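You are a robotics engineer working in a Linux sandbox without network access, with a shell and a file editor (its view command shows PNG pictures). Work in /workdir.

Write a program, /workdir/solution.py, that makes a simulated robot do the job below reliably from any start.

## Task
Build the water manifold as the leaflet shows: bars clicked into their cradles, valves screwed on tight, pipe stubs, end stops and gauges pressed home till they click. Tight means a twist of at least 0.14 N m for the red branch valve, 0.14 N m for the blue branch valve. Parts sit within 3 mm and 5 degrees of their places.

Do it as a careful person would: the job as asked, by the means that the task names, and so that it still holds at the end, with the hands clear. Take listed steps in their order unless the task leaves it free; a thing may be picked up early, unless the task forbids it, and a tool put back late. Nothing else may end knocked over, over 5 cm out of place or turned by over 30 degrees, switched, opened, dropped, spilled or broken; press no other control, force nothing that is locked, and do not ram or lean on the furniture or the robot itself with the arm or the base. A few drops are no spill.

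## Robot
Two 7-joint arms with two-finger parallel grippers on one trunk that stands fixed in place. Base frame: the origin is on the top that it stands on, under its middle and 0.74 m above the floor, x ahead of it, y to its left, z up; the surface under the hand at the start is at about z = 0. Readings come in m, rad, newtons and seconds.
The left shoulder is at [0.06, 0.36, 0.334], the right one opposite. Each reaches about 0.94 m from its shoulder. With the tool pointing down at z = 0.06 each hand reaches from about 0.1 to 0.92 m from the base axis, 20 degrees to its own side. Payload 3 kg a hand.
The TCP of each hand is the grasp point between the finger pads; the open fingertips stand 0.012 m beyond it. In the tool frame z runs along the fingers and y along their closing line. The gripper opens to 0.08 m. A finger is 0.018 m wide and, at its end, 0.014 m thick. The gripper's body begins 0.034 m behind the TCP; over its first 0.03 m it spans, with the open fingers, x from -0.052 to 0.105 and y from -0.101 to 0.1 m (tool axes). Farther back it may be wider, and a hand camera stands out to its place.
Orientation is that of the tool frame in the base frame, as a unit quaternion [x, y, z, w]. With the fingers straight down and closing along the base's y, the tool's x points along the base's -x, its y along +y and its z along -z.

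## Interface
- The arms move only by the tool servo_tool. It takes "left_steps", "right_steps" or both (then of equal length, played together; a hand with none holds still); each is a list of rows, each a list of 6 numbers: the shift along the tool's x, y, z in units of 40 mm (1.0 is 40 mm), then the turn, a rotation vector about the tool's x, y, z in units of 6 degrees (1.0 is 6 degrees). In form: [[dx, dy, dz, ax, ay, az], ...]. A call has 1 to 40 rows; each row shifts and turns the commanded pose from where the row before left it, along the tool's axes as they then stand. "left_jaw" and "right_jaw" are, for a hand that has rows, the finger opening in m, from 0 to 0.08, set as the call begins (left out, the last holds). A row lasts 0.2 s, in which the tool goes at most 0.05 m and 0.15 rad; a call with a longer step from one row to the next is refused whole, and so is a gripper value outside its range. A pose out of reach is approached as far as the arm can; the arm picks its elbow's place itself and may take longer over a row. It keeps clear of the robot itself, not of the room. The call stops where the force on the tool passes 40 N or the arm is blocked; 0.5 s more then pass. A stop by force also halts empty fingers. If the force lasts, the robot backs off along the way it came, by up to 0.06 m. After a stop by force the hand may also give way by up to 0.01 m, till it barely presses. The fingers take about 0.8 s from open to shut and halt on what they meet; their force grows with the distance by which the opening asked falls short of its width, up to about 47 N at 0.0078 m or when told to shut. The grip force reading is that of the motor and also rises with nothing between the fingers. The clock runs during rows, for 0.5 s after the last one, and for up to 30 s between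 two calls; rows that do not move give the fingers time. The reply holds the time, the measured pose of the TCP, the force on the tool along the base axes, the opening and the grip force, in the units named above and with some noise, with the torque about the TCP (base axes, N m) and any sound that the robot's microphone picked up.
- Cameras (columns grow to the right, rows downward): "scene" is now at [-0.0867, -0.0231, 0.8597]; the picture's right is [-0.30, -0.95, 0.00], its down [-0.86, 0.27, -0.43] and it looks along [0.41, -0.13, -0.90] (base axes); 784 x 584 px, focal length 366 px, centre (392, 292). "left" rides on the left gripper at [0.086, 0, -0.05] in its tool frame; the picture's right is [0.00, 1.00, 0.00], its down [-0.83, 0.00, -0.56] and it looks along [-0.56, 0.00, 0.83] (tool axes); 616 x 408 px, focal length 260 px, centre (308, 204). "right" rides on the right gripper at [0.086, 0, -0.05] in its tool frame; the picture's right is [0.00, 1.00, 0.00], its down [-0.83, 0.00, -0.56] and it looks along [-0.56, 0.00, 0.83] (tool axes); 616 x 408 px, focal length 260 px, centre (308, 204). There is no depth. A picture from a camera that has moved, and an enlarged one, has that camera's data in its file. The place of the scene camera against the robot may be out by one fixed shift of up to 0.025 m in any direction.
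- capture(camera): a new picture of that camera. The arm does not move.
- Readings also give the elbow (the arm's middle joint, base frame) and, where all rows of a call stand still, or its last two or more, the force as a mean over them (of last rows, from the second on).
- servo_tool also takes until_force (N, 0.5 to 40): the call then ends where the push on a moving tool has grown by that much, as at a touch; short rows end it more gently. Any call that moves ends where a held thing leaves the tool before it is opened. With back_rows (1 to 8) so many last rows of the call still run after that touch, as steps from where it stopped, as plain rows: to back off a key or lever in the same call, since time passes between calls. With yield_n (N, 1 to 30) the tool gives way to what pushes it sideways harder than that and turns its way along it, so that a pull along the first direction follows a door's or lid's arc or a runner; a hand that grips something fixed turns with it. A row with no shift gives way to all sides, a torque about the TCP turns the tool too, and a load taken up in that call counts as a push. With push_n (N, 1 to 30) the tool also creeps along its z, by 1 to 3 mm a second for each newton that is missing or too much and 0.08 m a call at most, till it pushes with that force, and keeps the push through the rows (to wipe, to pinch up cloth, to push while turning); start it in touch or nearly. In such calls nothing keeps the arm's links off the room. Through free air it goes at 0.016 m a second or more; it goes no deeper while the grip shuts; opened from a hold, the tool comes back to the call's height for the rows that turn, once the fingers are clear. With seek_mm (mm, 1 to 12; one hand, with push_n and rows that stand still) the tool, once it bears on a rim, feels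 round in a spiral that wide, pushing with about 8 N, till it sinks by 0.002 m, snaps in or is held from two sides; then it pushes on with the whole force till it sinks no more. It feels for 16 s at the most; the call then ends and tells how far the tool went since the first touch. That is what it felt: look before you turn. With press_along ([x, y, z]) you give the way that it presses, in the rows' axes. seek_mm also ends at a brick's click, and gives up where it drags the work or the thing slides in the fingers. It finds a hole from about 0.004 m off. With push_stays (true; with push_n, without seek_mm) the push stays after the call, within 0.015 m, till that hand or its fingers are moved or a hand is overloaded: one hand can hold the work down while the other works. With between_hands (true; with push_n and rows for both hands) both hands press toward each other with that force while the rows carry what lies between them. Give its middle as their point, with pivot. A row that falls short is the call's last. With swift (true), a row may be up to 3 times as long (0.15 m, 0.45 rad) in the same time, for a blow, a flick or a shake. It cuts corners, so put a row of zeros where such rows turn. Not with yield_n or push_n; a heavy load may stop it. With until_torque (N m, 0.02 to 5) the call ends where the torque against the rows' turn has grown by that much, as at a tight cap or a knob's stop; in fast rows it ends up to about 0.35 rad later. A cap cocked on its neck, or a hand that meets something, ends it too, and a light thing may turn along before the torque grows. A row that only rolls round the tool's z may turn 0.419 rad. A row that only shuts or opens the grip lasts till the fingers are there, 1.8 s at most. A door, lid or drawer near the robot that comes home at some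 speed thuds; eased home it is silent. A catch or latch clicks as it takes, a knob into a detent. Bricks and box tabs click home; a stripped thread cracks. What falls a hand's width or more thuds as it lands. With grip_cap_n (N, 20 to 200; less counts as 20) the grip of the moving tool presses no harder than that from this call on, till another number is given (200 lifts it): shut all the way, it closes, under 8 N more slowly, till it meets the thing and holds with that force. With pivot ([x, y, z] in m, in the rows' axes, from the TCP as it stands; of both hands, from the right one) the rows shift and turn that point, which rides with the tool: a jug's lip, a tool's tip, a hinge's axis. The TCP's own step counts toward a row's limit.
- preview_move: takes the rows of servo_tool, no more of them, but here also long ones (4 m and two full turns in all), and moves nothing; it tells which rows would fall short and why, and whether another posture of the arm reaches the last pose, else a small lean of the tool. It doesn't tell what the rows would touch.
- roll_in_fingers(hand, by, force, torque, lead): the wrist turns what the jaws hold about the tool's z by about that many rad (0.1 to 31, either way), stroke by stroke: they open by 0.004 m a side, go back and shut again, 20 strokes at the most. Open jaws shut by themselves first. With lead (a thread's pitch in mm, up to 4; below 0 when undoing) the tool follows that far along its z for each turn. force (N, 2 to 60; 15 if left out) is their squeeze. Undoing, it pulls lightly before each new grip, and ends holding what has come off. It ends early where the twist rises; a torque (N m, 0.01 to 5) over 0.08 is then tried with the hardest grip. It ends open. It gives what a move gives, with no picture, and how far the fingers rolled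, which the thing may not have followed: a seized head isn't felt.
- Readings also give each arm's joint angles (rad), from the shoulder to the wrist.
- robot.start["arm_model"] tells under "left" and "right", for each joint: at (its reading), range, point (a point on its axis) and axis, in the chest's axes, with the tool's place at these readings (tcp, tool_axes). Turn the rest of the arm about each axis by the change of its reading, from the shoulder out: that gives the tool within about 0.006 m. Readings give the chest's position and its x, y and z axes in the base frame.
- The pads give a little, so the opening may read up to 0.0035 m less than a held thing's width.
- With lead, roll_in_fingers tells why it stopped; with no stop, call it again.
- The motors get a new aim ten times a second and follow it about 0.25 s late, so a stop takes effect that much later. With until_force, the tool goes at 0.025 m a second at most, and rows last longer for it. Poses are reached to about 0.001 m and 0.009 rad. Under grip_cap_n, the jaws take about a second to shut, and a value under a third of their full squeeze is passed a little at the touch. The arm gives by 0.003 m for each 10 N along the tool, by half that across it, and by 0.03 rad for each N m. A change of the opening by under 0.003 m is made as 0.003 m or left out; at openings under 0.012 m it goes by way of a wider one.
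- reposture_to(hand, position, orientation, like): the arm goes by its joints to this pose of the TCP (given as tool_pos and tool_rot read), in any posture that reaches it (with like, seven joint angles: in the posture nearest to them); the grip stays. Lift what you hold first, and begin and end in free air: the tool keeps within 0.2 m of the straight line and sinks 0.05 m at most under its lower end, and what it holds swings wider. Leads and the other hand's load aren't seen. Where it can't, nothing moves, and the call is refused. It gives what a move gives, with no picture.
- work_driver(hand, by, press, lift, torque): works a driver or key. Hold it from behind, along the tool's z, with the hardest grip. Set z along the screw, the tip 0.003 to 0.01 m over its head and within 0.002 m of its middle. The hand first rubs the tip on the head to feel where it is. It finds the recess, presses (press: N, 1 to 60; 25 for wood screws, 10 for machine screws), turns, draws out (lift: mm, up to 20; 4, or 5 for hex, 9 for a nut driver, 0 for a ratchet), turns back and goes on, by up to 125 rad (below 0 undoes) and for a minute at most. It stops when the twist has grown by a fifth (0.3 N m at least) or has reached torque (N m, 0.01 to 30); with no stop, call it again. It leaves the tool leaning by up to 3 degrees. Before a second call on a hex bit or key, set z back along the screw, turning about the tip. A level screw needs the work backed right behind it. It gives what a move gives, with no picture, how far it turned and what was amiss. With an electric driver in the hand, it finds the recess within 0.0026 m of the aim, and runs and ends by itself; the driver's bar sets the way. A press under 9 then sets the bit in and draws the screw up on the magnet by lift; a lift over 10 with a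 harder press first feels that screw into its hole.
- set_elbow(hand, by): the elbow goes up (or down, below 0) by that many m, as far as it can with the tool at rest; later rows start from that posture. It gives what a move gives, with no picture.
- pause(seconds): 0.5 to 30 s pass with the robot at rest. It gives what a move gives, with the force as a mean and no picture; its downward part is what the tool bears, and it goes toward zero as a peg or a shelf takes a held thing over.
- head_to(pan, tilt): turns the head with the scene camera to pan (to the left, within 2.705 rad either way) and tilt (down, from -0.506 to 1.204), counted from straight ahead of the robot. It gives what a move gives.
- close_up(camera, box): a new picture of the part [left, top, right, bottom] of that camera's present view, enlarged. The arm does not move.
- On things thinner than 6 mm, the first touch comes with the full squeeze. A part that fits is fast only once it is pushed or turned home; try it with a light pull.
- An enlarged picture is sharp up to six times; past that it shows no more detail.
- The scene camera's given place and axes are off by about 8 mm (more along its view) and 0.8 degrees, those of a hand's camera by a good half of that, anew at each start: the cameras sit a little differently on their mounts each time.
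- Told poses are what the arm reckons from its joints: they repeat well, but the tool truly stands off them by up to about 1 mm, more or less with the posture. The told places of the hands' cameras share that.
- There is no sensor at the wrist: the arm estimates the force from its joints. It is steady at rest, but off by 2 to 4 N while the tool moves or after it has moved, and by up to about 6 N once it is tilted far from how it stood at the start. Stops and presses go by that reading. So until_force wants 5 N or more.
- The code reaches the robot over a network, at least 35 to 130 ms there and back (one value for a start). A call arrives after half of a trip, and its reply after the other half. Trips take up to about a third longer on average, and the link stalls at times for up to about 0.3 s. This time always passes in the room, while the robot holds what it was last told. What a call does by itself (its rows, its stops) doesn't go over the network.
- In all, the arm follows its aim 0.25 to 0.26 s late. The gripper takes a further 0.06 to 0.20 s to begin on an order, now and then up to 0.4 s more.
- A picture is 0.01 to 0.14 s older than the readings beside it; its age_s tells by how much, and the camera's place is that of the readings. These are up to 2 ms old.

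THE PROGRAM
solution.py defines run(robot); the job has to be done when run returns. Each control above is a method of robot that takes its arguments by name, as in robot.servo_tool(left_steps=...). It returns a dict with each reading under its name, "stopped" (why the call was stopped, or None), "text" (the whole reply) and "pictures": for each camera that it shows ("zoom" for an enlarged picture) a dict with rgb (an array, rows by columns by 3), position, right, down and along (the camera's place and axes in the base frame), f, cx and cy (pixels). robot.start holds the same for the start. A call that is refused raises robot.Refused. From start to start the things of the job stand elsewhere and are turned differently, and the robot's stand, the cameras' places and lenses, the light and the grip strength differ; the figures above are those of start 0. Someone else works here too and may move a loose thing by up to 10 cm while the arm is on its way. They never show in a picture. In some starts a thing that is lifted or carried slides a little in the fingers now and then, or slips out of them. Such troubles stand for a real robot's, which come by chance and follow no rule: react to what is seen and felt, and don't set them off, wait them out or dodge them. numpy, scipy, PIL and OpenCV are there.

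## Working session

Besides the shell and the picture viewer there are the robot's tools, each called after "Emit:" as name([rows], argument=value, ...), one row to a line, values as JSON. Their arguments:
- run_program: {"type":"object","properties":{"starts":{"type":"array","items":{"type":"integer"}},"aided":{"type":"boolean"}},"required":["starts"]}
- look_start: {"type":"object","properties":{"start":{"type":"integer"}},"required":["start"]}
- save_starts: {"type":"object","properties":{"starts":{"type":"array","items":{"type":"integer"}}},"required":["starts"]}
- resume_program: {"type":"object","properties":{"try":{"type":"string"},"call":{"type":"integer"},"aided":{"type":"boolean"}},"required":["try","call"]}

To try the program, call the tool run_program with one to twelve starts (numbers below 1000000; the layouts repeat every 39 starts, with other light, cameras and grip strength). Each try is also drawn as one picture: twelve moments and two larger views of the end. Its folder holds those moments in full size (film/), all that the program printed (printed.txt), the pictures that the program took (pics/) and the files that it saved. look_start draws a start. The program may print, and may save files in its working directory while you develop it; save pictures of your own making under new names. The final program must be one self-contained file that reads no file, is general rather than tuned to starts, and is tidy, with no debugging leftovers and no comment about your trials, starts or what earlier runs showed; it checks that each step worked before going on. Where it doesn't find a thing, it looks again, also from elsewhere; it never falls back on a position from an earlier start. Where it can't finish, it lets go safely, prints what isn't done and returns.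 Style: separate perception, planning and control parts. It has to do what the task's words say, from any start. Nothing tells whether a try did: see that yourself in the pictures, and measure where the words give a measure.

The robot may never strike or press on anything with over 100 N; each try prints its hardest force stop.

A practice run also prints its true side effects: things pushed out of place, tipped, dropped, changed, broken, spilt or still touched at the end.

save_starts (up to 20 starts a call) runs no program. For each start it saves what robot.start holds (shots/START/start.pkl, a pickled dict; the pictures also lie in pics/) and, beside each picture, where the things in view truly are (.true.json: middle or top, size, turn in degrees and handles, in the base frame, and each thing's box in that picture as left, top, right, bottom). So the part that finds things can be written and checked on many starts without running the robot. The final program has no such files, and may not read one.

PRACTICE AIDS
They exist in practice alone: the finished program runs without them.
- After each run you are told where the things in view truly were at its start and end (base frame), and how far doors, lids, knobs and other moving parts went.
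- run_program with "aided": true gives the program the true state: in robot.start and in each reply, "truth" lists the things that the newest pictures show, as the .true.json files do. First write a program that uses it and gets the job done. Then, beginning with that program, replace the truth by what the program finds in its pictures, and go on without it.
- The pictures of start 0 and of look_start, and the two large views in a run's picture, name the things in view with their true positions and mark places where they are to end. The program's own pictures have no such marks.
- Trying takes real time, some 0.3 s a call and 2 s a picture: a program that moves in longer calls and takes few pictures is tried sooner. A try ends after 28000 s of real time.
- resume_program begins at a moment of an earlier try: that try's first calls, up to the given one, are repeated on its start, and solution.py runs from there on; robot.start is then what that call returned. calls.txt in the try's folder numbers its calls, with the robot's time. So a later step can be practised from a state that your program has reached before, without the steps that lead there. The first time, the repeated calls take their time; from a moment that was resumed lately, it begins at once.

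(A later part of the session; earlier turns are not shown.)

```bash
cd /workdir && wc -l src/*.py && ls runs/026_start12 && cat runs/026_start12/log.txt | cut -c1-220 | head -150
```

```text
   119 src/00_head.py
    77 src/10_solids.py
   155 src/12_parts.py
   122 src/20_view.py
   165 src/24_fit.py
   206 src/26_find.py
    69 src/30_scene.py
   138 src/40_kin.py
   170 src/42_room.py
    65 src/44_station.py
   107 src/46_grasp.py
   261 src/48_plan.py
   129 src/60_body.py
   117 src/62_pilot.py
   263 src/70_skills.py
   119 src/80_job.py
  2282 total
calls.txt
film
film.png
log.txt
o0113_hold.jpg
o0121_upd.jpg
o0144_hold.jpg
o0148_hold.jpg
o0429_hold.jpg
o0453_hold.jpg
o0457_hold.jpg
o0535_hold.jpg
o0541_upd.jpg
o0545_upd.jpg
o0559_hold.jpg
o0563_hold.jpg
o0615_hold.jpg
o0619_hold.jpg
o0664_hold.jpg
o0668_hold.jpg
o0700_hold.jpg
o0704_hold.jpg
o0738_hold.jpg
o0742_hold.jpg
pics
printed.txt
scene.pkl
scene_last.pkl
solution.py
  83.9 #93 survey 22 missing {} board [316.0, -150.1, 0.3] [([-4.1, 5.9, 2.0], [-0.1, 0.4, 0.3]), ([-3.2, 1.3, -0.1], [-0.2, -0.7, 0.1])]
  83.9 #93 PLAN blue bar 7s right carry blue bar [186.6, -545.7, 14.0] w 20.0 lean [48.0, 42.0] to [197.9, -624.0, 44.9] cost 8.0
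 120.5 #98   approach ([-0.6, 0.2, -0.6], [0.3, -0.0, -0.3])
 131.8 #105   took w 0.0198 43.8
 133.1 #107 REFUSED reposture_to it found no way there; nothing moved
 140.5 #113   hold 0.17 [-0.3, -1.0, 3.8] [0.0, -8.8, 0.0]
 142.4 #115     servo stopped in row 3 (right hand): touch heard None pos [199.0, -623.7, 49.8] F [-0.6, 3.4, -3.4] w 0.0198
 146.1 #117     servo stopped in row 1 (right hand): touch heard None pos [198.7, -623.6, 49.7] F [0.6, 1.8, -4.5] w 0.0198
 150.5 #121   update new [('blue bar', [191.4, -606.9, 20.0], np.float64(1.0))] gone [('blue bar', [196.5, -616.7, 20.0])]
 150.5 #121 PLAN blue bar 5s right mount blue bar [191.4, -606.9, 20.0] w 28.0 lean [0.0, 0.1] to [363.3, -150.0, 38.3] cost 5.1
 171.0 #130   approach ([-0.6, -1.9, 0.0], [0.0, 0.0, -0.1])
 183.2 #137   took w 0.0281 44.5
 195.5 #144   hold 0.84 [-1.6, -0.9, 0.5] [-0.0, -0.7, -0.5]
 195.5 #144   aim part-nominal [0.0, 1.1, -0.0] tool [362.4, -150.5, 38.8]
 198.3 #148   hold 0.84 [-0.2, -0.0, -0.0] [0.0, -0.0, -0.0]
 198.3 #148   aim part-nominal [0.2, 1.2, -0.0] tool [362.5, -150.6, 38.8]
 204.4 #154     servo stopped in row 2 (right hand): touch heard None pos [361.8, -149.9, 44.4] F [-0.5, 3.8, -2.9] w 0.0281
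 207.0 #156     servo stopped in row 1 (right hand): touch heard None pos [361.5, -150.4, 43.9] F [0.9, 2.5, -4.1] w 0.0281
 208.0 #157     servo row 3 (right hand): it sank and bears again, or is held from two sides heard snap pos [361.6, -148.3, 37.9] F [2.5, 3.1, -1.4] w 0.0281
 213.1 #157   SEEK left -0.9 [-0.9, 2.3, -0.9]
 213.1 #157   press True F [0.0, 1.0, 7.0] zero [0.0, 1.0, -4.0]
 215.8 #159   release at home+ [-0.9, 2.3, -0.9] [-0.1, -2.6, -0.5]
 218.5 #161 PLAN red bar 4s left mount red bar [176.9, 86.5, 20.0] w 28.0 lean [0.0, 0.1] to [268.7, -150.1, 38.2] cost 4.6
 237.0 #171 REFUSED reposture_to it found no way there; nothing moved
 238.0 #173 REFUSED reposture_to it found no way there; nothing moved
 238.0 #174 REFUSED reposture_to it found no way there; nothing moved
 238.0 #174 SETBACK left the left arm can't get there: it found no way there; nothing moved
 239.4 #175 LOOK_OVER [229.7, 53.6, 98.3]
 245.6 #183 PLAN red bar 3s left mount red bar [176.2, 85.2, 20.0] w 28.0 lean [0.0, 0.1] to [268.7, -150.1, 38.2] cost 4.5
 253.9 #186 REFUSED reposture_to it found no way there; nothing moved
 255.6 #188 REFUSED reposture_to it found no way there; nothing moved
 256.8 #190 REFUSED reposture_to it found no way there; nothing moved
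 256.8 #190 SETBACK left the left arm can't get there: it found no way there; nothing moved
 258.1 #191 LOOK_OVER [198.5, 95.0, 109.9]
 267.9 #202 PLAN red bar 2s left mount red bar [175.9, 84.9, 20.0] w 28.0 lean [0.0, 0.1] to [268.7, -190.1, 38.3] cost 4.9
 277.3 #207   approach ([0.0, -0.0, 0.0], [0.0, 0.0, 0.0])
 288.0 #214   took w 0.0281 44.1
 288.0 #215     repos stopped (left hand): the held thing left the tool heard None pos [269.0, -191.0, 84.9] F [-0.4, 1.3, -4.8] w 0.0
 290.5 #215 SETBACK left the left arm was stopped: stopped (left hand): the held thing left the tool; the commanded pose is now the measured one
 291.9 #216 LOOK_OVER [269.0, -191.0, 84.9]
 305.2 #228 PLAN red bar 0s NONE
 305.2 #228 LOOK_EVERYWHERE {('bar', 3): 1}
 347.9 #290 PLAN red bar 0s NONE
 347.9 #290 LOOK_EVERYWHERE {('bar', 3): 1}
 402.1 #349 PLAN red bar 0s NONE
 402.1 #349 LOOK_EVERYWHERE {('bar', 3): 1}
 457.5 #409 PLAN red bar 0s NONE
 457.5 #409 PLAN blue valve 3s right carry blue valve [445.0, -278.7, 14.0] w 24.5 lean [44.0, 46.0] to [195.8, -726.5, 60.6] cost 5.6
 482.3 #415   approach ([0.5, 0.2, 0.5], [0.1, -0.0, -0.2])
 493.7 #422   took w 0.0244 43.6
 502.9 #429   hold 0.81 [-1.1, -0.6, 1.5] [-0.3, 0.0, -0.3]
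 504.3 #431     servo stopped in row 3 (right hand): touch heard None pos [194.5, -726.5, 61.5] F [0.6, 1.9, 2.9] w 0.0244
 510.7 #435 PLAN blue valve 1s right mount blue valve [197.0, -720.9, 29.1] w 24.5 lean [0.0, 0.1] to [363.3, -229.9, 105.5] cost 3.1
 519.1 #439   approach ([-0.3, -0.9, 0.0], [0.0, 0.0, 1.0])
 530.0 #446   took w 0.0248 44.5
 536.9 #453   hold 0.73 [-1.9, -0.2, -0.0] [0.0, -0.0, -2.1]
 536.9 #453   aim part-nominal [-0.2, -0.1, -0.0] tool [361.1, -229.7, 105.4]
 539.8 #457   hold 0.76 [-0.2, -0.1, -0.0] [0.0, 0.0, -0.5]
 539.8 #457   aim part-nominal [-0.3, -0.1, -0.0] tool [360.9, -229.6, 105.4]
 546.1 #463     servo stopped in row 1 (right hand): touch heard None pos [360.9, -229.6, 116.4] F [0.6, 2.1, 1.5] w 0.0248
 548.2 #465     servo stopped in row 1 (right hand): touch heard None pos [361.3, -229.6, 116.3] F [0.4, 2.0, 1.4] w 0.0244
 549.1 #466     servo row 3 (right hand): it sank and bears again, or is held from two sides heard None pos [362.7, -230.2, 109.8] F [-0.1, 1.1, 2.8] w 0.0244
 552.9 #466   SEEK left 4.4 [1.8, -0.6, 4.4]
 555.6 #468   release at home+ [1.8, -0.7, 4.8] [0.1, -0.1, -0.1]
 571.0 #480   valve 0.76 [2.1, 1.5, 7.1] [0.0, 0.0, -2.7]
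 578.7 #485     roll_ None heard None pos [362.4, -229.2, 105.3] F [1.6, 1.2, -2.6] w 0.0363 rolled 19.548 7 M [-0.11, 0.05, -0.15]
 646.7 #486     roll_ None heard None pos [362.1, -229.2, 104.7] F [-0.3, 0.8, -2.6] w 0.038 rolled 1.501 3 M [-0.04, -0.01, -0.13]
 678.4 #487     roll_ the twist at the wrist rose to the torque asked for heard None pos [362.2, -229.3, 104.6] F [1.2, 1.3, -2.1] w 0.036 rolled 0.017 2 M [-0.09, 0.17, -0.03]
 693.9 #492   valve 0.73 [1.3, 0.8, 1.2] [-0.0, 0.0, -79.6]
 693.9 #492 PLAN blue valve 5s left carry blue valve [554.2, -394.9, 14.0] w 24.5 lean [39.0, 51.0] to [459.6, 422.6, 60.3] cost 6.6
 703.3 #496   approach ([-1.3, 1.0, -1.0], [-0.7, 0.0, 0.9])
 704.6 #498     servo  row 2 (left hand): the arm was blocked (forearm on something outside) heard None pos [538.0, -369.5, 71.5] F [1.5, 1.5, -3.1] w 0.0399
 707.4 #500     servo  row 1 (left hand): the arm was blocked (forearm on something outside) heard None pos [539.8, -371.1, 73.9] F [2.6, 1.0, -2.6] w 0.0399
 708.4 #500 SETBACK left something is in the way to the blue valve
 709.8 #501 LOOK_OVER [539.8, -371.1, 73.9]
 724.9 #514 PLAN blue valve 5s right carry blue valve [553.8, -394.9, 14.0] w 24.5 lean [39.0, 51.0] to [195.7, -726.5, 60.3] cost 6.7
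 738.5 #520   approach ([-0.3, -0.4, -0.2], [-0.3, 0.0, 0.4])
 749.4 #527   took w 0.0244 44.1
 762.3 #535   hold 0.76 [-2.1, -0.9, 1.6] [-1.3, 1.5, -0.3]
 763.7 #537     servo stopped in row 3 (right hand): touch heard None pos [193.6, -726.6, 60.6] F [-1.7, 1.4, 3.0] w 0.0244
 770.1 #541   update new [('blue valve', [289.3, -662.5, 17.5], np.float64(0.0))] gone []
 770.1 #541 PLAN blue valve 1s right mount blue valve [197.4, -719.7, 29.1] w 24.5 lean [0.0, 0.1] to [363.2, -149.9, 105.3] cost 2.4
 776.6 #545   update new [] gone [('blue valve', [289.3, -662.5, 17.5])]
 776.6 #545   approach ([-0.7, 1.0, 0.0], [0.0, 0.0, 1.1])
 787.5 #552   took w 0.0228 43.7
 794.8 #559   hold 0.64 [0.9, -0.8, 0.0] [0.0, 0.0, -6.3]
 794.8 #559   aim part-nominal [0.5, 0.1, -0.0] tool [362.6, -150.3, 105.4]
 797.8 #563   hold 0.73 [0.2, -0.6, 0.0] [0.0, -0.0, -2.2]
 797.8 #563   aim part-nominal [0.6, 0.0, -0.0] tool [362.3, -150.8, 105.4]
 804.0 #569     servo stopped in row 1 (right hand): touch heard None pos [362.7, -151.2, 116.7] F [0.8, 0.1, 1.2] w 0.0228
 806.1 #571     servo stopped in row 1 (right hand): touch heard None pos [362.7, -151.2, 116.0] F [0.5, 1.1, 0.7] w 0.0228
 807.0 #572     servo row 3 (right hand): it sank and bears again, or is held from two sides heard None pos [361.3, -150.3, 110.4] F [1.8, 1.6, 3.2] w 0.0228
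 812.5 #572   SEEK left 5.0 [-1.0, 0.5, 5.0]
 817.8 #576   release at home+ [-0.9, 0.4, 5.0] [0.1, 0.2, 0.1]
 825.7 #582   valve 0.74 [-0.5, 0.6, 5.1] [0.0, -0.0, -0.6]
 832.7 #587     roll_ None heard None pos [362.2, -150.7, 105.6] F [0.4, 0.7, 2.4] w 0.0389 rolled 16.755 6 M [-0.03, 0.16, 0.08]
 898.5 #588     roll_ the twist at the wrist rose to the torque asked for heard None pos [362.1, -150.4, 106.1] F [-0.3, 1.2, 0.9] w 0.036 rolled 3.159 4 M [-0.14, 0.04, -0.06]
 936.9 #593   valve 0.73 [-0.3, 0.2, 0.9] [-0.0, 0.0, -57.7]
 936.9 #593 PLAN blue short stub 2s left mount blue short stub [359.6, -380.9, 40.0] w 16.0 lean [0.0, 0.1] to [363.1, -149.8, 146.3] cost 3.5
 953.1 #602   approach ([-1.4, -0.8, 0.0], [0.0, 0.0, -0.1])
 963.8 #609   took w 0.0158 43.9
 969.5 #615   hold 0.98 [1.2, -1.7, -2.6] [-0.2, 0.0, 0.0]
 969.5 #615   aim part-nominal [-1.8, -2.2, 0.0] tool [362.9, -153.3, 143.7]
 972.4 #619   hold 0.93 [0.3, -0.2, -0.0] [-0.0, 0.0, 0.0]
 972.4 #619   aim part-nominal [-1.9, -2.2, -0.0] tool [363.0, -153.5, 143.7]
 978.6 #625     servo stopped in row 1 (left hand): touch heard None pos [362.8, -153.4, 164.8] F [0.1, 0.2, -1.9] w 0.0158
 980.7 #627     servo stopped in row 1 (left hand): touch heard None pos [362.9, -153.5, 164.9] F [0.1, 0.9, -1.6] w 0.0158
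 981.7 #628     servo  row 3 (left hand): it sank and bears again, or is held from two sides heard None pos [363.0, -153.7, 147.2] F [1.0, 1.1, -1.2] w 0.0158
 985.4 #628   SEEK left 3.5 [-0.0, -0.2, 3.5]
 998.8 #639     servo None heard snap pos [362.9, -153.5, 145.9] F [-1.1, 4.0, 18.6] w 0.0158
1000.1 #639   press True F [-1.0, 3.0, 21.0] zero [0.0, 1.0, -2.0]
1004.5 #642   release at home+ [-0.2, 0.9, 2.2] [-0.0, 0.2, -0.1]
1007.0 #644 PLAN blue long stub 1s right mount blue long stub [392.8, -496.2, 55.0] w 16.0 lean [0.0, 0.1] to [363.2, -229.8, 176.5] cost 2.7
1017.9 #652   approach ([-0.5, 1.5, 0.0], [0.0, 0.0, -0.1])
1028.7 #659   took w 0.0158 43.9
1032.6 #664   hold 1.00 [0.6, 0.2, 0.0] [0.1, -0.1, -0.0]
1032.6 #664   aim part-nominal [0.3, -0.7, 0.0] tool [364.0, -230.9, 176.5]
1035.3 #668   hold 1.00 [-0.2, 0.1, -0.1] [0.0, 0.0, 0.0]
1035.3 #668   aim part-nominal [0.3, -0.8, -0.0] tool [363.7, -230.9, 176.5]
1041.5 #674     servo stopped in row 2 (right hand): touch heard None pos [364.1, -230.7, 177.0] F [0.7, 1.6, 3.8] w 0.0158
1048.3 #679     servo None heard snap pos [364.3, -230.6, 175.9] F [-2.2, -1.7, 19.8] w 0.0158
1049.7 #679   press True F [-3.0, -3.0, 18.0] zero [0.0, 1.0, 2.0]
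1051.2 #680   release at home+ [0.1, 0.3, -0.7] [-0.1, -0.1, 0.1]
1053.7 #682 PLAN end stop 1s right mount end stop [468.8, -384.4, 12.5] w 24.8 lean [0.0, 0.1] to [363.1, -149.8, 154.8] cost 2.8
1063.4 #687   approach ([-0.8, -0.8, 0.0], [0.0, 0.0, 0.0])
1074.3 #694   took w 0.0241 44.2
1084.0 #700   hold 0.98 [-2.1, 0.6, -0.0] [-0.0, 0.0, 0.0]
1084.0 #700   aim part-nominal [0.3, -1.0, -0.0] tool [361.3, -150.4, 154.8]
1086.8 #704   hold 1.00 [0.2, 0.2, -0.0] [-0.0, -0.0, 0.0]
1086.8 #704   aim part-nominal [0.4, -0.7, -0.0] tool [361.5, -150.3, 154.8]
1092.9 #710     servo stopped in row 2 (right hand): touch heard None pos [361.9, -150.1, 155.7] F [0.7, 1.6, 2.8] w 0.0241
1095.7 #712     servo stopped in row 1 (right hand): touch heard None pos [362.1, -150.3, 155.7] F [-0.4, 2.4, 2.1] w 0.0241
1102.1 #717     servo None heard snap pos [361.9, -150.3, 154.7] F [-1.8, -1.1, 18.3] w 0.0241
1103.5 #717   press True F [-3.0, -3.0, 17.0] zero [1.0, 1.0, 2.0]
1107.7 #720   release at home+ [0.2, -0.3, 0.0] [-0.2, -0.4, -0.3]
1110.4 #722 PLAN gauge 1s right mount gauge [473.3, -36.9, 20.0] w 42.0 lean [0.0, 0.1] to [363.2, -229.8, 200.0] cost 2.3
1117.0 #727   approach ([-0.8, 0.5, 0.0], [0.0, 0.0, 0.0])
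1128.2 #734   took w 0.0416 43.9
1131.6 #738   hold 0.95 [1.1, 0.9, -0.0] [-0.0, -0.1, -0.0]
1131.6 #738   aim part-nominal [-0.1, -0.6, 0.0] tool [363.5, -231.7, 199.9]
1134.3 #742   hold 0.92 [-0.2, -0.4, -0.1] [-0.0, -0.0, -0.0]
1134.3 #742   aim part-nominal [0.0, -0.9, 0.0] tool [363.7, -231.6, 199.9]
1140.5 #748     servo stopped in row 2 (right hand): touch heard None pos [363.9, -231.5, 201.3] F [0.9, 1.5, 2.4] w 0.0416
1149.4 #755     servo None heard snap pos [364.3, -231.6, 199.9] F [-1.2, 0.6, 21.8] w 0.0416
1150.8 #755   press True F [-2.0, -2.0, 22.0] zero [1.0, 2.0, -1.0]
1153.8 #757   release at home+ [0.2, -0.5, 0.0] [-0.3, 0.1, -0.1]
1159.6 #761 END ['red bar'] real 1234 cpu 156
```

```bash
cd /workdir && cat src/00_head.py src/10_solids.py src/12_parts.py src/20_view.py
```

```text
"""Builds the water manifold of the leaflet with a two-armed robot."""
import functools
import itertools
from collections import Counter
from dataclasses import dataclass, field

import cv2
import numpy as np
from scipy.spatial import ConvexHull, KDTree
from scipy.spatial.transform import Rotation

MM = 0.001
DEG = np.pi / 180
HANDS = ("left", "right")
EX, EY, EZ = np.eye(3)
ALL_ROUND = np.arange(24) * 15 * DEG


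def other(hand):
    return HANDS[hand == "left"]


# ======================================================================================
# Geometry
# ======================================================================================

def without(things, thing):
    return [t for t in things if t is not thing]


def unit(v):
    v = np.asarray(v, float)
    return v / np.maximum(np.linalg.norm(v, axis=-1, keepdims=True), 1e-12)


def wrap(angle):
    return (angle + np.pi) % (2 * np.pi) - np.pi


def rot(axis, angle):
    """Rotation matrices about one unit axis, for one angle or an array of them."""
    k = np.array([[0, -axis[2], axis[1]], [axis[2], 0, -axis[0]], [-axis[1], axis[0], 0]])
    a = np.asarray(angle, float)[..., None, None]
    return np.eye(3) + np.sin(a) * k + (1 - np.cos(a)) * (k @ k)


def frame(R=np.eye(3), p=(0, 0, 0)):
    """4 x 4 poses from rotations and positions."""
    R, p = np.asarray(R, float), np.asarray(p, float)
    T = np.zeros(np.broadcast_shapes(R.shape[:-2], p.shape[:-1]) + (4, 4))
    T[..., :3, :3], T[..., :3, 3], T[..., 3, 3] = R, p, 1
    return T


def shift(x=0.0, y=0.0, z=0.0):
    return frame(p=(x, y, z))


def spin(axis, angle, point=(0, 0, 0)):
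    """Poses that turn about the line through a point."""
    R = rot(axis, angle)
    return frame(R, np.asarray(point, float) - R @ np.asarray(point, float))


def twist(v):
    """The pose of a small step: three shifts and a rotation vector."""
    return frame(Rotation.from_rotvec(v[3:]).as_matrix(), v[:3])


def inverse(T):
    Rt = np.swapaxes(T[..., :3, :3], -1, -2)
    return frame(Rt, -(Rt @ T[..., :3, 3:])[..., 0])


def carry(T, points):
    """Points (n x 3, or a single one) moved by one pose or a stack of poses."""
    points = np.asarray(points, float)
    if points.ndim == 1:
        return T[..., :3, :3] @ points + T[..., :3, 3]
    return points @ np.swapaxes(T[..., :3, :3], -1, -2) + T[..., None, :3, 3]


def rotvec(R):
    return Rotation.from_matrix(R).as_rotvec()


def gap(A, B):
    """Distance and angle between two poses."""
    return np.linalg.norm(A[:3, 3] - B[:3, 3]), np.linalg.norm(rotvec(A[:3, :3].T @ B[:3, :3]))


def between(A, B, n):
    """n poses on the straight way from A to B, the last being B."""
    s = np.arange(1, n + 1)[:, None] / n
    turn = Rotation.from_rotvec(s * rotvec(A[:3, :3].T @ B[:3, :3])).as_matrix()
    return frame(A[:3, :3] @ turn, A[:3, 3] + s * (B[:3, 3] - A[:3, 3]))


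def within(points, area, margin=0.0):
    """Whether points lie over an area, given by two corners, and this far from its edge."""
    xy = np.asarray(points)[..., :2]
    return ((xy > np.add(area[0], margin)) & (xy < np.subtract(area[1], margin))).all(-1)


def heading(v):
    return np.arctan2(v[1], v[0])


def flat(angle):
    return np.array([np.cos(angle), np.sin(angle), 0.0])


def pointing_down(yaw):
    """Tool axes with the fingers straight down; the hand camera looks toward the yaw."""
    return rot(EZ, yaw) @ np.diag([-1.0, 1.0, -1.0])


def raised(T, height):
    return shift(z=height) @ T


# ======================================================================================
# Shapes (built in mm, kept in m)
# ======================================================================================

BENCH, WOOD, BRASS, RED, BLUE, WHITE, GREY = range(7)
ANY = 7  # a surface whose colour tells nothing


class Solid:
    """A convex body of one colour."""

    def __init__(self, colour, corners):
        self.colour, self.corners = colour, np.asarray(corners, float) * MM
        hull = ConvexHull(self.corners)
        self.planes = np.unique(hull.equations.round(7) + 0.0, axis=0)
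        self.faces = self.corners[hull.simplices]

    def surface(self, spacing):
        """Points all over the surface, those on the rims of the faces first."""
        rims, inside = [self.corners], []
        for face in self.faces:
            n = int(np.linalg.norm(face - np.roll(face, 1, 0), axis=1).max() / spacing) + 2
            i, j = np.triu_indices(n + 1)
            weights = np.c_[i, j - i, n - j] / n
            rims.append(weights[weights.min(1) == 0] @ face)
            inside.append(weights[weights.min(1) > 0] @ face)
        return np.concatenate(rims + inside)


def box(colour, x, y, z, pose=np.eye(4)):
    return Solid(colour, carry(pose, list(itertools.product(x, y, z))))


def lathe(colour, profile, sides=24, pose=np.eye(4)):
    """A body of revolution about z from (radius, z) pairs."""
    a = np.arange(sides) * 2 * np.pi / sides
    rings = [np.stack([r * np.cos(a), r * np.sin(a), np.full(sides, z)], -1) for r, z in profile]
    return Solid(colour, carry(pose, np.concatenate(rings)))


def rod(colour, radius, z0, z1, sides=24, pose=np.eye(4)):
    return lathe(colour, [(radius, z0), (radius, z1)], sides, pose)


class Shape:
    """A set of solids that move together."""

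    def __init__(self, solids, spacing=4 * MM):
        self.solids, self.spacing = solids, spacing
        self.colours = np.array([s.colour for s in solids])
        self.corners = np.concatenate([s.corners for s in solids])
        self.middle = (self.corners.min(0) + self.corners.max(0)) / 2
        self.radius = np.linalg.norm(self.corners - self.middle, axis=1).max()
        most = max(len(s.planes) for s in solids)
        self.planes = np.array([np.resize(s.planes, (most, 4)) for s in solids])

    def points(self):
        """Evenly spread points of the surface."""
        points = np.concatenate([s.surface(self.spacing) for s in self.solids])
        return points[np.unique(np.floor(points / self.spacing), axis=0, return_index=True)[1]]

    def distance(self, points):
        """How far points in the shape's frame lie outside it; near its edges this errs low."""
        heights = self.planes[..., :3] @ points.T + self.planes[..., 3:]
        return heights.max(1).min(0)

    def hit(self, origin, rays):
        """Distance along each unit ray to each solid, inf where it misses."""
        slope = self.planes[..., :3] @ rays.T
        height = (self.planes[..., :3] @ origin + self.planes[..., 3])[..., None]
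        t = -height / np.where(np.abs(slope) < 1e-9, 1e-9, slope)
        enter = np.where(slope < -1e-9, t, -np.inf).max(1)
        leave = np.where(slope < -1e-9, np.inf, t).min(1)
        return np.where((enter < leave) & (enter > 0), enter, np.inf).T


# ======================================================================================
# The things of the job
# ======================================================================================

ROWS = {RED: -47.3 * MM, BLUE: 47.3 * MM}  # the bars' places across the board
BOARD_TOP, CRADLE_FLOOR = 12 * MM, 20 * MM
STUD_PITCH = 80 * MM
BAR_TOP, STUD_TOP, VALVE_TOP = 28 * MM, 40 * MM, 58 * MM
RACK_HOLES, RACK_FLOOR, RACK_TOP = (-60 * MM, 0.0, 60 * MM), 5 * MM, 25 * MM
LENGTHS = {"short stub": 70 * MM, "long stub": 100 * MM}
PARTS = Counter({("end stop", BRASS): 4, ("gauge", WHITE): 2, **{
    (kind, colour): count for colour in ROWS for kind, count in
    (("bar", 1), ("valve", 3), ("short stub", 2), ("long stub", 1))}})
ROUND = ("short stub", "long stub", "end stop", "gauge")
ON_SIDE = spin(EY, np.pi / 2)  # lays a thing's z along x


def board_shape():
    solids = [box(WOOD, (-88.3, 88.3), (-150, 150), (0, 12))]
    for (colour, x), end in itertools.product(ROWS.items(), (1, -1)):
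        at = shift(x / MM)
        solids += [box(colour, (-19, 19), (end * 90.8, end * 120.4), (12, 19.5), at),
                   box(colour, (-19, 19), (end * 116, end * 120.4), (19.5, 30.3), at)]
        solids += [box(colour, (side * 14.8, side * 19), (end * 90.8, end * 116), (19.5, 35), at) for side in (1, -1)]
    return Shape(solids, 5 * MM)


def bar_shape(colour):
    ends = (-115, -50.3, -30.3, 30.3, 50.3, 115)
    solids = [box(colour if k % 2 else BRASS, ends[k:k + 2], (-14, 14), (0, 27.5)) for k in range(5)]
    return Shape(solids + [rod(BRASS, 10, 27.5, 40, 16, shift(x)) for x in (-80, 0, 80)])


def valve_shape(colour):
    """The lever stands out along x."""
    return Shape([rod(BRASS, 16.17, 0, 14, 6), rod(BRASS, 12.9, 14, 39), rod(BRASS, 12, 39, 53.3),
                  rod(colour, 12.6, 53.3, 58), rod(BRASS, 9.6, 57, 58.1),
                  rod(BRASS, 4.2, 12, 18, 8, shift(z=28) @ ON_SIDE),
                  Solid(colour, [(x, y * (5 - cut), 28 + z * (15.3 - cut)) for x, cut in
                                 ((18, 1.2), (19.3, 0), (22.9, 0), (24.2, 1.2)) for y in (1, -1) for z in (1, -1)])])


def leaflet_shape():
    """The card, which faces -x, and the room that its easel takes."""
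    card = box(WHITE, (0, 1), (-214, 214), (0, 306), shift(z=2) @ spin(EY, 30 * DEG))
    easel = Solid(ANY, [(x, y, z) for x, z in ((2, 0), (155, 265), (170, 0)) for y in (-212, 212)])
    return Shape([card, easel], 8 * MM)


def arm_foot_shape():
    """The fixed foot of an arm with the column above it, a little larger than it is."""
    plate = [(x, side * y, z) for x, y in ((78, 20), (60, 55), (10, 83), (-60, 100), (-160, 66))
             for side in (1, -1) for z in (0, 25)]
    hood = lathe(ANY, [(74, 0), (74, 60), (64, 145)], 16).corners / MM
    return Shape([Solid(ANY, np.r_[plate, hood, [(-130, 55, 115), (-130, -55, 115)]]), rod(ANY, 63, 145, 250, 16)], 7 * MM)


def mast_shape():
    """The post of the scene camera, with room for its head."""
    return Shape([rod(ANY, 54, 0, 70, 12), box(ANY, (-170, 40), (-40, 40), (70, 700)),
                  box(ANY, (-200, 40), (-130, 130), (700, 960))], 12 * MM)


@functools.cache
def shape_of(kind, colour):
    if kind in LENGTHS:
        return Shape([rod(colour, 8, 0, LENGTHS[kind] / MM)], 3 * MM)
    return {"board": board_shape,
            "leaflet": leaflet_shape,
            "arm foot": arm_foot_shape,
            "mast": mast_shape,
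            "clutter": lambda: Shape([box(ANY, (-60, 840), (-950, 950), (105, 110))], 25 * MM),
            "back of the bench": lambda: Shape([Solid(ANY, [(x, y, z) for y in (-620, 620) for x, z in
                                                            ((500, 110), (590, 275), (840, 275))])], 25 * MM),
            "bar": lambda: bar_shape(colour),
            "valve": lambda: valve_shape(colour),
            "rack": lambda: Shape([box(WOOD, (-85.3, 85.3), (-22.8, 22.8), (0, 24.5))]),
            "end stop": lambda: Shape([rod(ANY, 12.4, 0, 3.5), lathe(BRASS, [(12.3, 3.5), (12.4, 22.5), (10.2, 25)])]),
            "gauge": lambda: Shape([rod(ANY, 12.4, 0, 3.5), rod(BRASS, 12.2, 3.5, 25), rod(ANY, 20.9, 25, 39),
                                    rod(WHITE, 20.5, 39, 40)])}[kind]()


@dataclass
class Rest:
    """A way to rest on the bench, with the range of its distinct turns and a step through them."""
    pose: np.ndarray
    turns: float
    step: float


@functools.cache
def rest_poses(kind):
    def resting(turn, turns=2 * np.pi, step=15 * DEG):
        shape = shape_of(kind, RED)
        x, y, _ = carry(turn, shape.middle)
        return Rest(shift(-x, -y, -carry(turn, shape.corners)[:, 2].min()) @ turn, turns, step)
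    upright, over = np.eye(4), spin(EX, np.pi)
    if kind == "bar":
        return [resting(upright, np.pi, 4 * DEG), resting(spin(EX, np.pi / 2), step=4 * DEG)]
    if kind == "valve":
        return [resting(upright, step=30 * DEG), resting(over, step=30 * DEG)] + [
            resting(ON_SIDE @ spin(EZ, roll * DEG)) for roll in (90, -90, 150, -150)]
    if kind in LENGTHS:
        return [resting(ON_SIDE, np.pi, 8 * DEG), resting(upright, DEG)]
    if kind in ("end stop", "gauge"):
        tilt = spin(EY, -19 * DEG if kind == "gauge" else 0)
        return [resting(upright, DEG), resting(over, DEG), resting(tilt @ ON_SIDE, step=20 * DEG)]
    return [resting(upright, np.pi, 5 * DEG) if kind == "rack" else resting(upright, step=6 * DEG)]


@dataclass(eq=False)
class Thing:
    """Something in the room, with its pose in the base frame."""
    kind: str
    colour: int
    pose: np.ndarray
    shape: Shape = None

    def __post_init__(self):
        self.shape = self.shape or shape_of(self.kind, self.colour)

    def __str__(self):
        return {RED: "red ", BLUE: "blue "}.get(self.colour, "") + self.kind

    @property
    def middle(self):
        return carry(self.pose, self.shape.middle)

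    @property
    def axis(self):
        return self.pose[:3, 2]

    @property
    def points(self):
        return carry(self.pose, self.shape.points)

    @property
    def racked(self):
        return self.kind in LENGTHS and self.axis[2] > 0.9 and self.pose[2, 3] > RACK_FLOOR / 2


@functools.cache
def hand_shape(opening_mm):
    """The gripper in the tool's frame: two fingers, body, box and camera."""
    solids = []
    for side in (1, -1):
        def finger(outline):
            return Solid(ANY, [(x * half, side * (opening_mm / 2 + y), z) for half, y, z in outline for x in (1, -1)])
        solids += [finger([(9, y, z) for y in (0, 14.3) for z in (-6, 12)]),
                   finger([(9.5, 4, -6), (9.5, 15.5, -2), (10.5, 26.5, -20), (10.5, 26.5, -34), (10.5, 9, -34)])]
    return Shape(solids + [box(ANY, (-21, 21), (-104, 104), (-112, -34)), box(ANY, (-53, -21), (-17, 17), (-82, -44)),
                           box(ANY, (21, 80), (-6, 6), (-100, -68)),
                           box(ANY, (-13, 13), (-15, 15), (-13, 13), shift(93, 0, -66) @ spin(EY, -34 * DEG))])


# ======================================================================================
# Perception: pictures
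# ======================================================================================

def soft(x):
    return np.clip(0.5 + x, 0, 1)


def chroma(rgb):
    """Log ratios of red and blue to green, and the smoothed picture."""
    smooth = cv2.GaussianBlur(rgb.astype(np.float32), (0, 0), 0.8)
    log = np.log(smooth + 6)
    return log[..., 0] - log[..., 1], log[..., 2] - log[..., 1], smooth


def colour_cast(pictures):
    """How much greener than usual a camera shows the bench top."""
    found = []
    for picture in pictures:
        r, b, _ = chroma(picture["rgb"])
        green = -r - 0.6 * b
        found.append(green[(green > 0.085) & (r < 0.0) & (np.abs(b + 0.08) < 0.15)])
    found = np.concatenate(found)
    return float(np.median(found)) - 0.155 if len(found) > 2000 else 0.0


def classify(rgb, cast):
    """The share of each colour class in each pixel; glare may be brass as well as wood."""
    r, b, smooth = chroma(rgb)
    r, b, level = r + 0.6 * cast, b + 0.66 * cast, smooth.mean(-1) + 6
    glare = soft((smooth[..., :2].min(-1) - 228) / 20)
    share = np.zeros((7,) + r.shape, np.float32)
    rest = np.ones_like(r)
    for colour, evidence in ((RED, (r + 0.3 * b - 0.32) / 0.16), (BLUE, (b - 0.5 * r - 0.36) / 0.2),
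                             (BRASS, (0.5 * r - b - 0.45 * np.maximum(r, 0) - 0.43) / 0.1),
                             (BENCH, (-r - 0.6 * b - 0.07 - 0.4 * glare) / 0.06), (WOOD, (r - b - 0.2) / 0.1)):
        share[colour] = rest * soft(evidence)
        rest = rest - share[colour]
    share[BRASS] += glare * share[WOOD]
    small = [cv2.resize(m, None, fx=0.125, fy=0.125, interpolation=cv2.INTER_AREA)
             for m in (share[BENCH] * level, share[BENCH])]
    lit, weight = (cv2.GaussianBlur(m, (0, 0), len(m) / 8) + 0.02 * m.mean() for m in small)
    bench = cv2.resize((lit + 0.01) / (weight + 1e-4), r.shape[::-1])
    share[WHITE] = rest * np.maximum(soft((level / bench - 1.2) / 0.4), glare)
    share[GREY] = rest - share[WHITE]
    return share


class View:
    """A picture with its camera; `mount` corrects the camera's told pose."""

    def __init__(self, picture, mount=np.eye(4), cast=0.0):
        axes = np.array([picture["right"], picture["down"], picture["along"]]).T
        self.told = frame(Rotation.from_matrix(axes).as_matrix(), picture["position"])
        self.pose = self.told @ mount
        self.f, self.centre = picture["f"], np.array([picture["cx"], picture["cy"]]) - 0.5
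        self.rgb = picture["rgb"]
        self.share = (255 * classify(self.rgb, cast)).clip(0, 255).round().astype(np.uint8)
        self.size = np.array(self.rgb.shape[1::-1])
        self.screen = np.full(self.rgb.shape[:2], np.inf, np.float32)

    @property
    def eye(self):
        return self.pose[:3, 3]

    def local(self, points):
        return (np.asarray(points) - self.eye) @ self.pose[:3, :3]

    def project(self, points):
        p = self.local(points)
        return p[..., :2] / np.maximum(p[..., 2:], 0.005) * self.f + self.centre

    def rays(self, pixels):
        xy = (np.asarray(pixels) - self.centre) / self.f
        return unit(np.concatenate([xy, np.ones_like(xy[..., :1])], -1) @ self.pose[:3, :3].T)

    def contains(self, pixels, border=0):
        return ((pixels >= border) & (pixels <= self.size - 1 - border)).all(-1)

    def mask_robot(self, fingers, balls):
        """Notes where the hand's own fingers and other parts of the robot hide the room."""
        self.screen[:] = np.inf
        depths = self.local(balls[:, :3])[:, 2]
        for k in np.argsort(-depths):
            if depths[k] > balls[k, 3] + 0.02:
                cv2.circle(self.screen, self.project(balls[k, :3]).astype(int).tolist(),
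                           int(balls[k, 3] * self.f / depths[k]), float(np.linalg.norm(balls[k, :3] - self.eye)), -1)
        for corners in fingers:
            ring = cv2.convexHull(self.project(corners).astype(np.int32))
            cv2.fillConvexPoly(self.screen, ring, 0.0)
            cv2.polylines(self.screen, [ring], True, 0.0, int(0.03 * self.f))

    def shows(self, points, border=0):
        """Whether points lie in the picture with nothing of the robot before them."""
        pixels = self.project(points)
        u, v = np.moveaxis(np.clip(pixels.round(), 0, self.size - 1).astype(int), -1, 0)
        return self.contains(pixels, border) & (self.screen[v, u] > np.linalg.norm(points - self.eye, axis=-1))

    def sample(self, pixels):
        """Colour shares at an array (n x m x 2) of pixel places."""
        where = np.ascontiguousarray(pixels, np.float32)
        return np.stack([cv2.remap(layer, where, None, cv2.INTER_LINEAR, borderMode=cv2.BORDER_REPLICATE)
                         for layer in self.share], -1) / np.float32(255)

    def trace(self, pixels, things):
        """What each pixel meets first: distance, index of the thing (-1: none), solid, colour."""
        rays = self.rays(pixels)
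        depth = np.full(len(rays), np.inf)
        owner, solid = np.full((2, len(rays)), -1)
        colour = np.full(len(rays), BENCH)
        for k, thing in enumerate(things):
            to_middle = thing.middle - self.eye
            near = np.flatnonzero(to_middle @ to_middle - (rays @ to_middle) ** 2 < thing.shape.radius ** 2)
            if len(near):
                t = thing.shape.hit(carry(inverse(thing.pose), self.eye), rays[near] @ thing.pose[:3, :3])
                first = t.min(1) < depth[near]
                near, t = near[first], t[first]
                depth[near], owner[near], solid[near] = t.min(1), k, t.argmin(1)
                colour[near] = thing.shape.colours[solid[near]]
        return depth, owner, solid, colour
```

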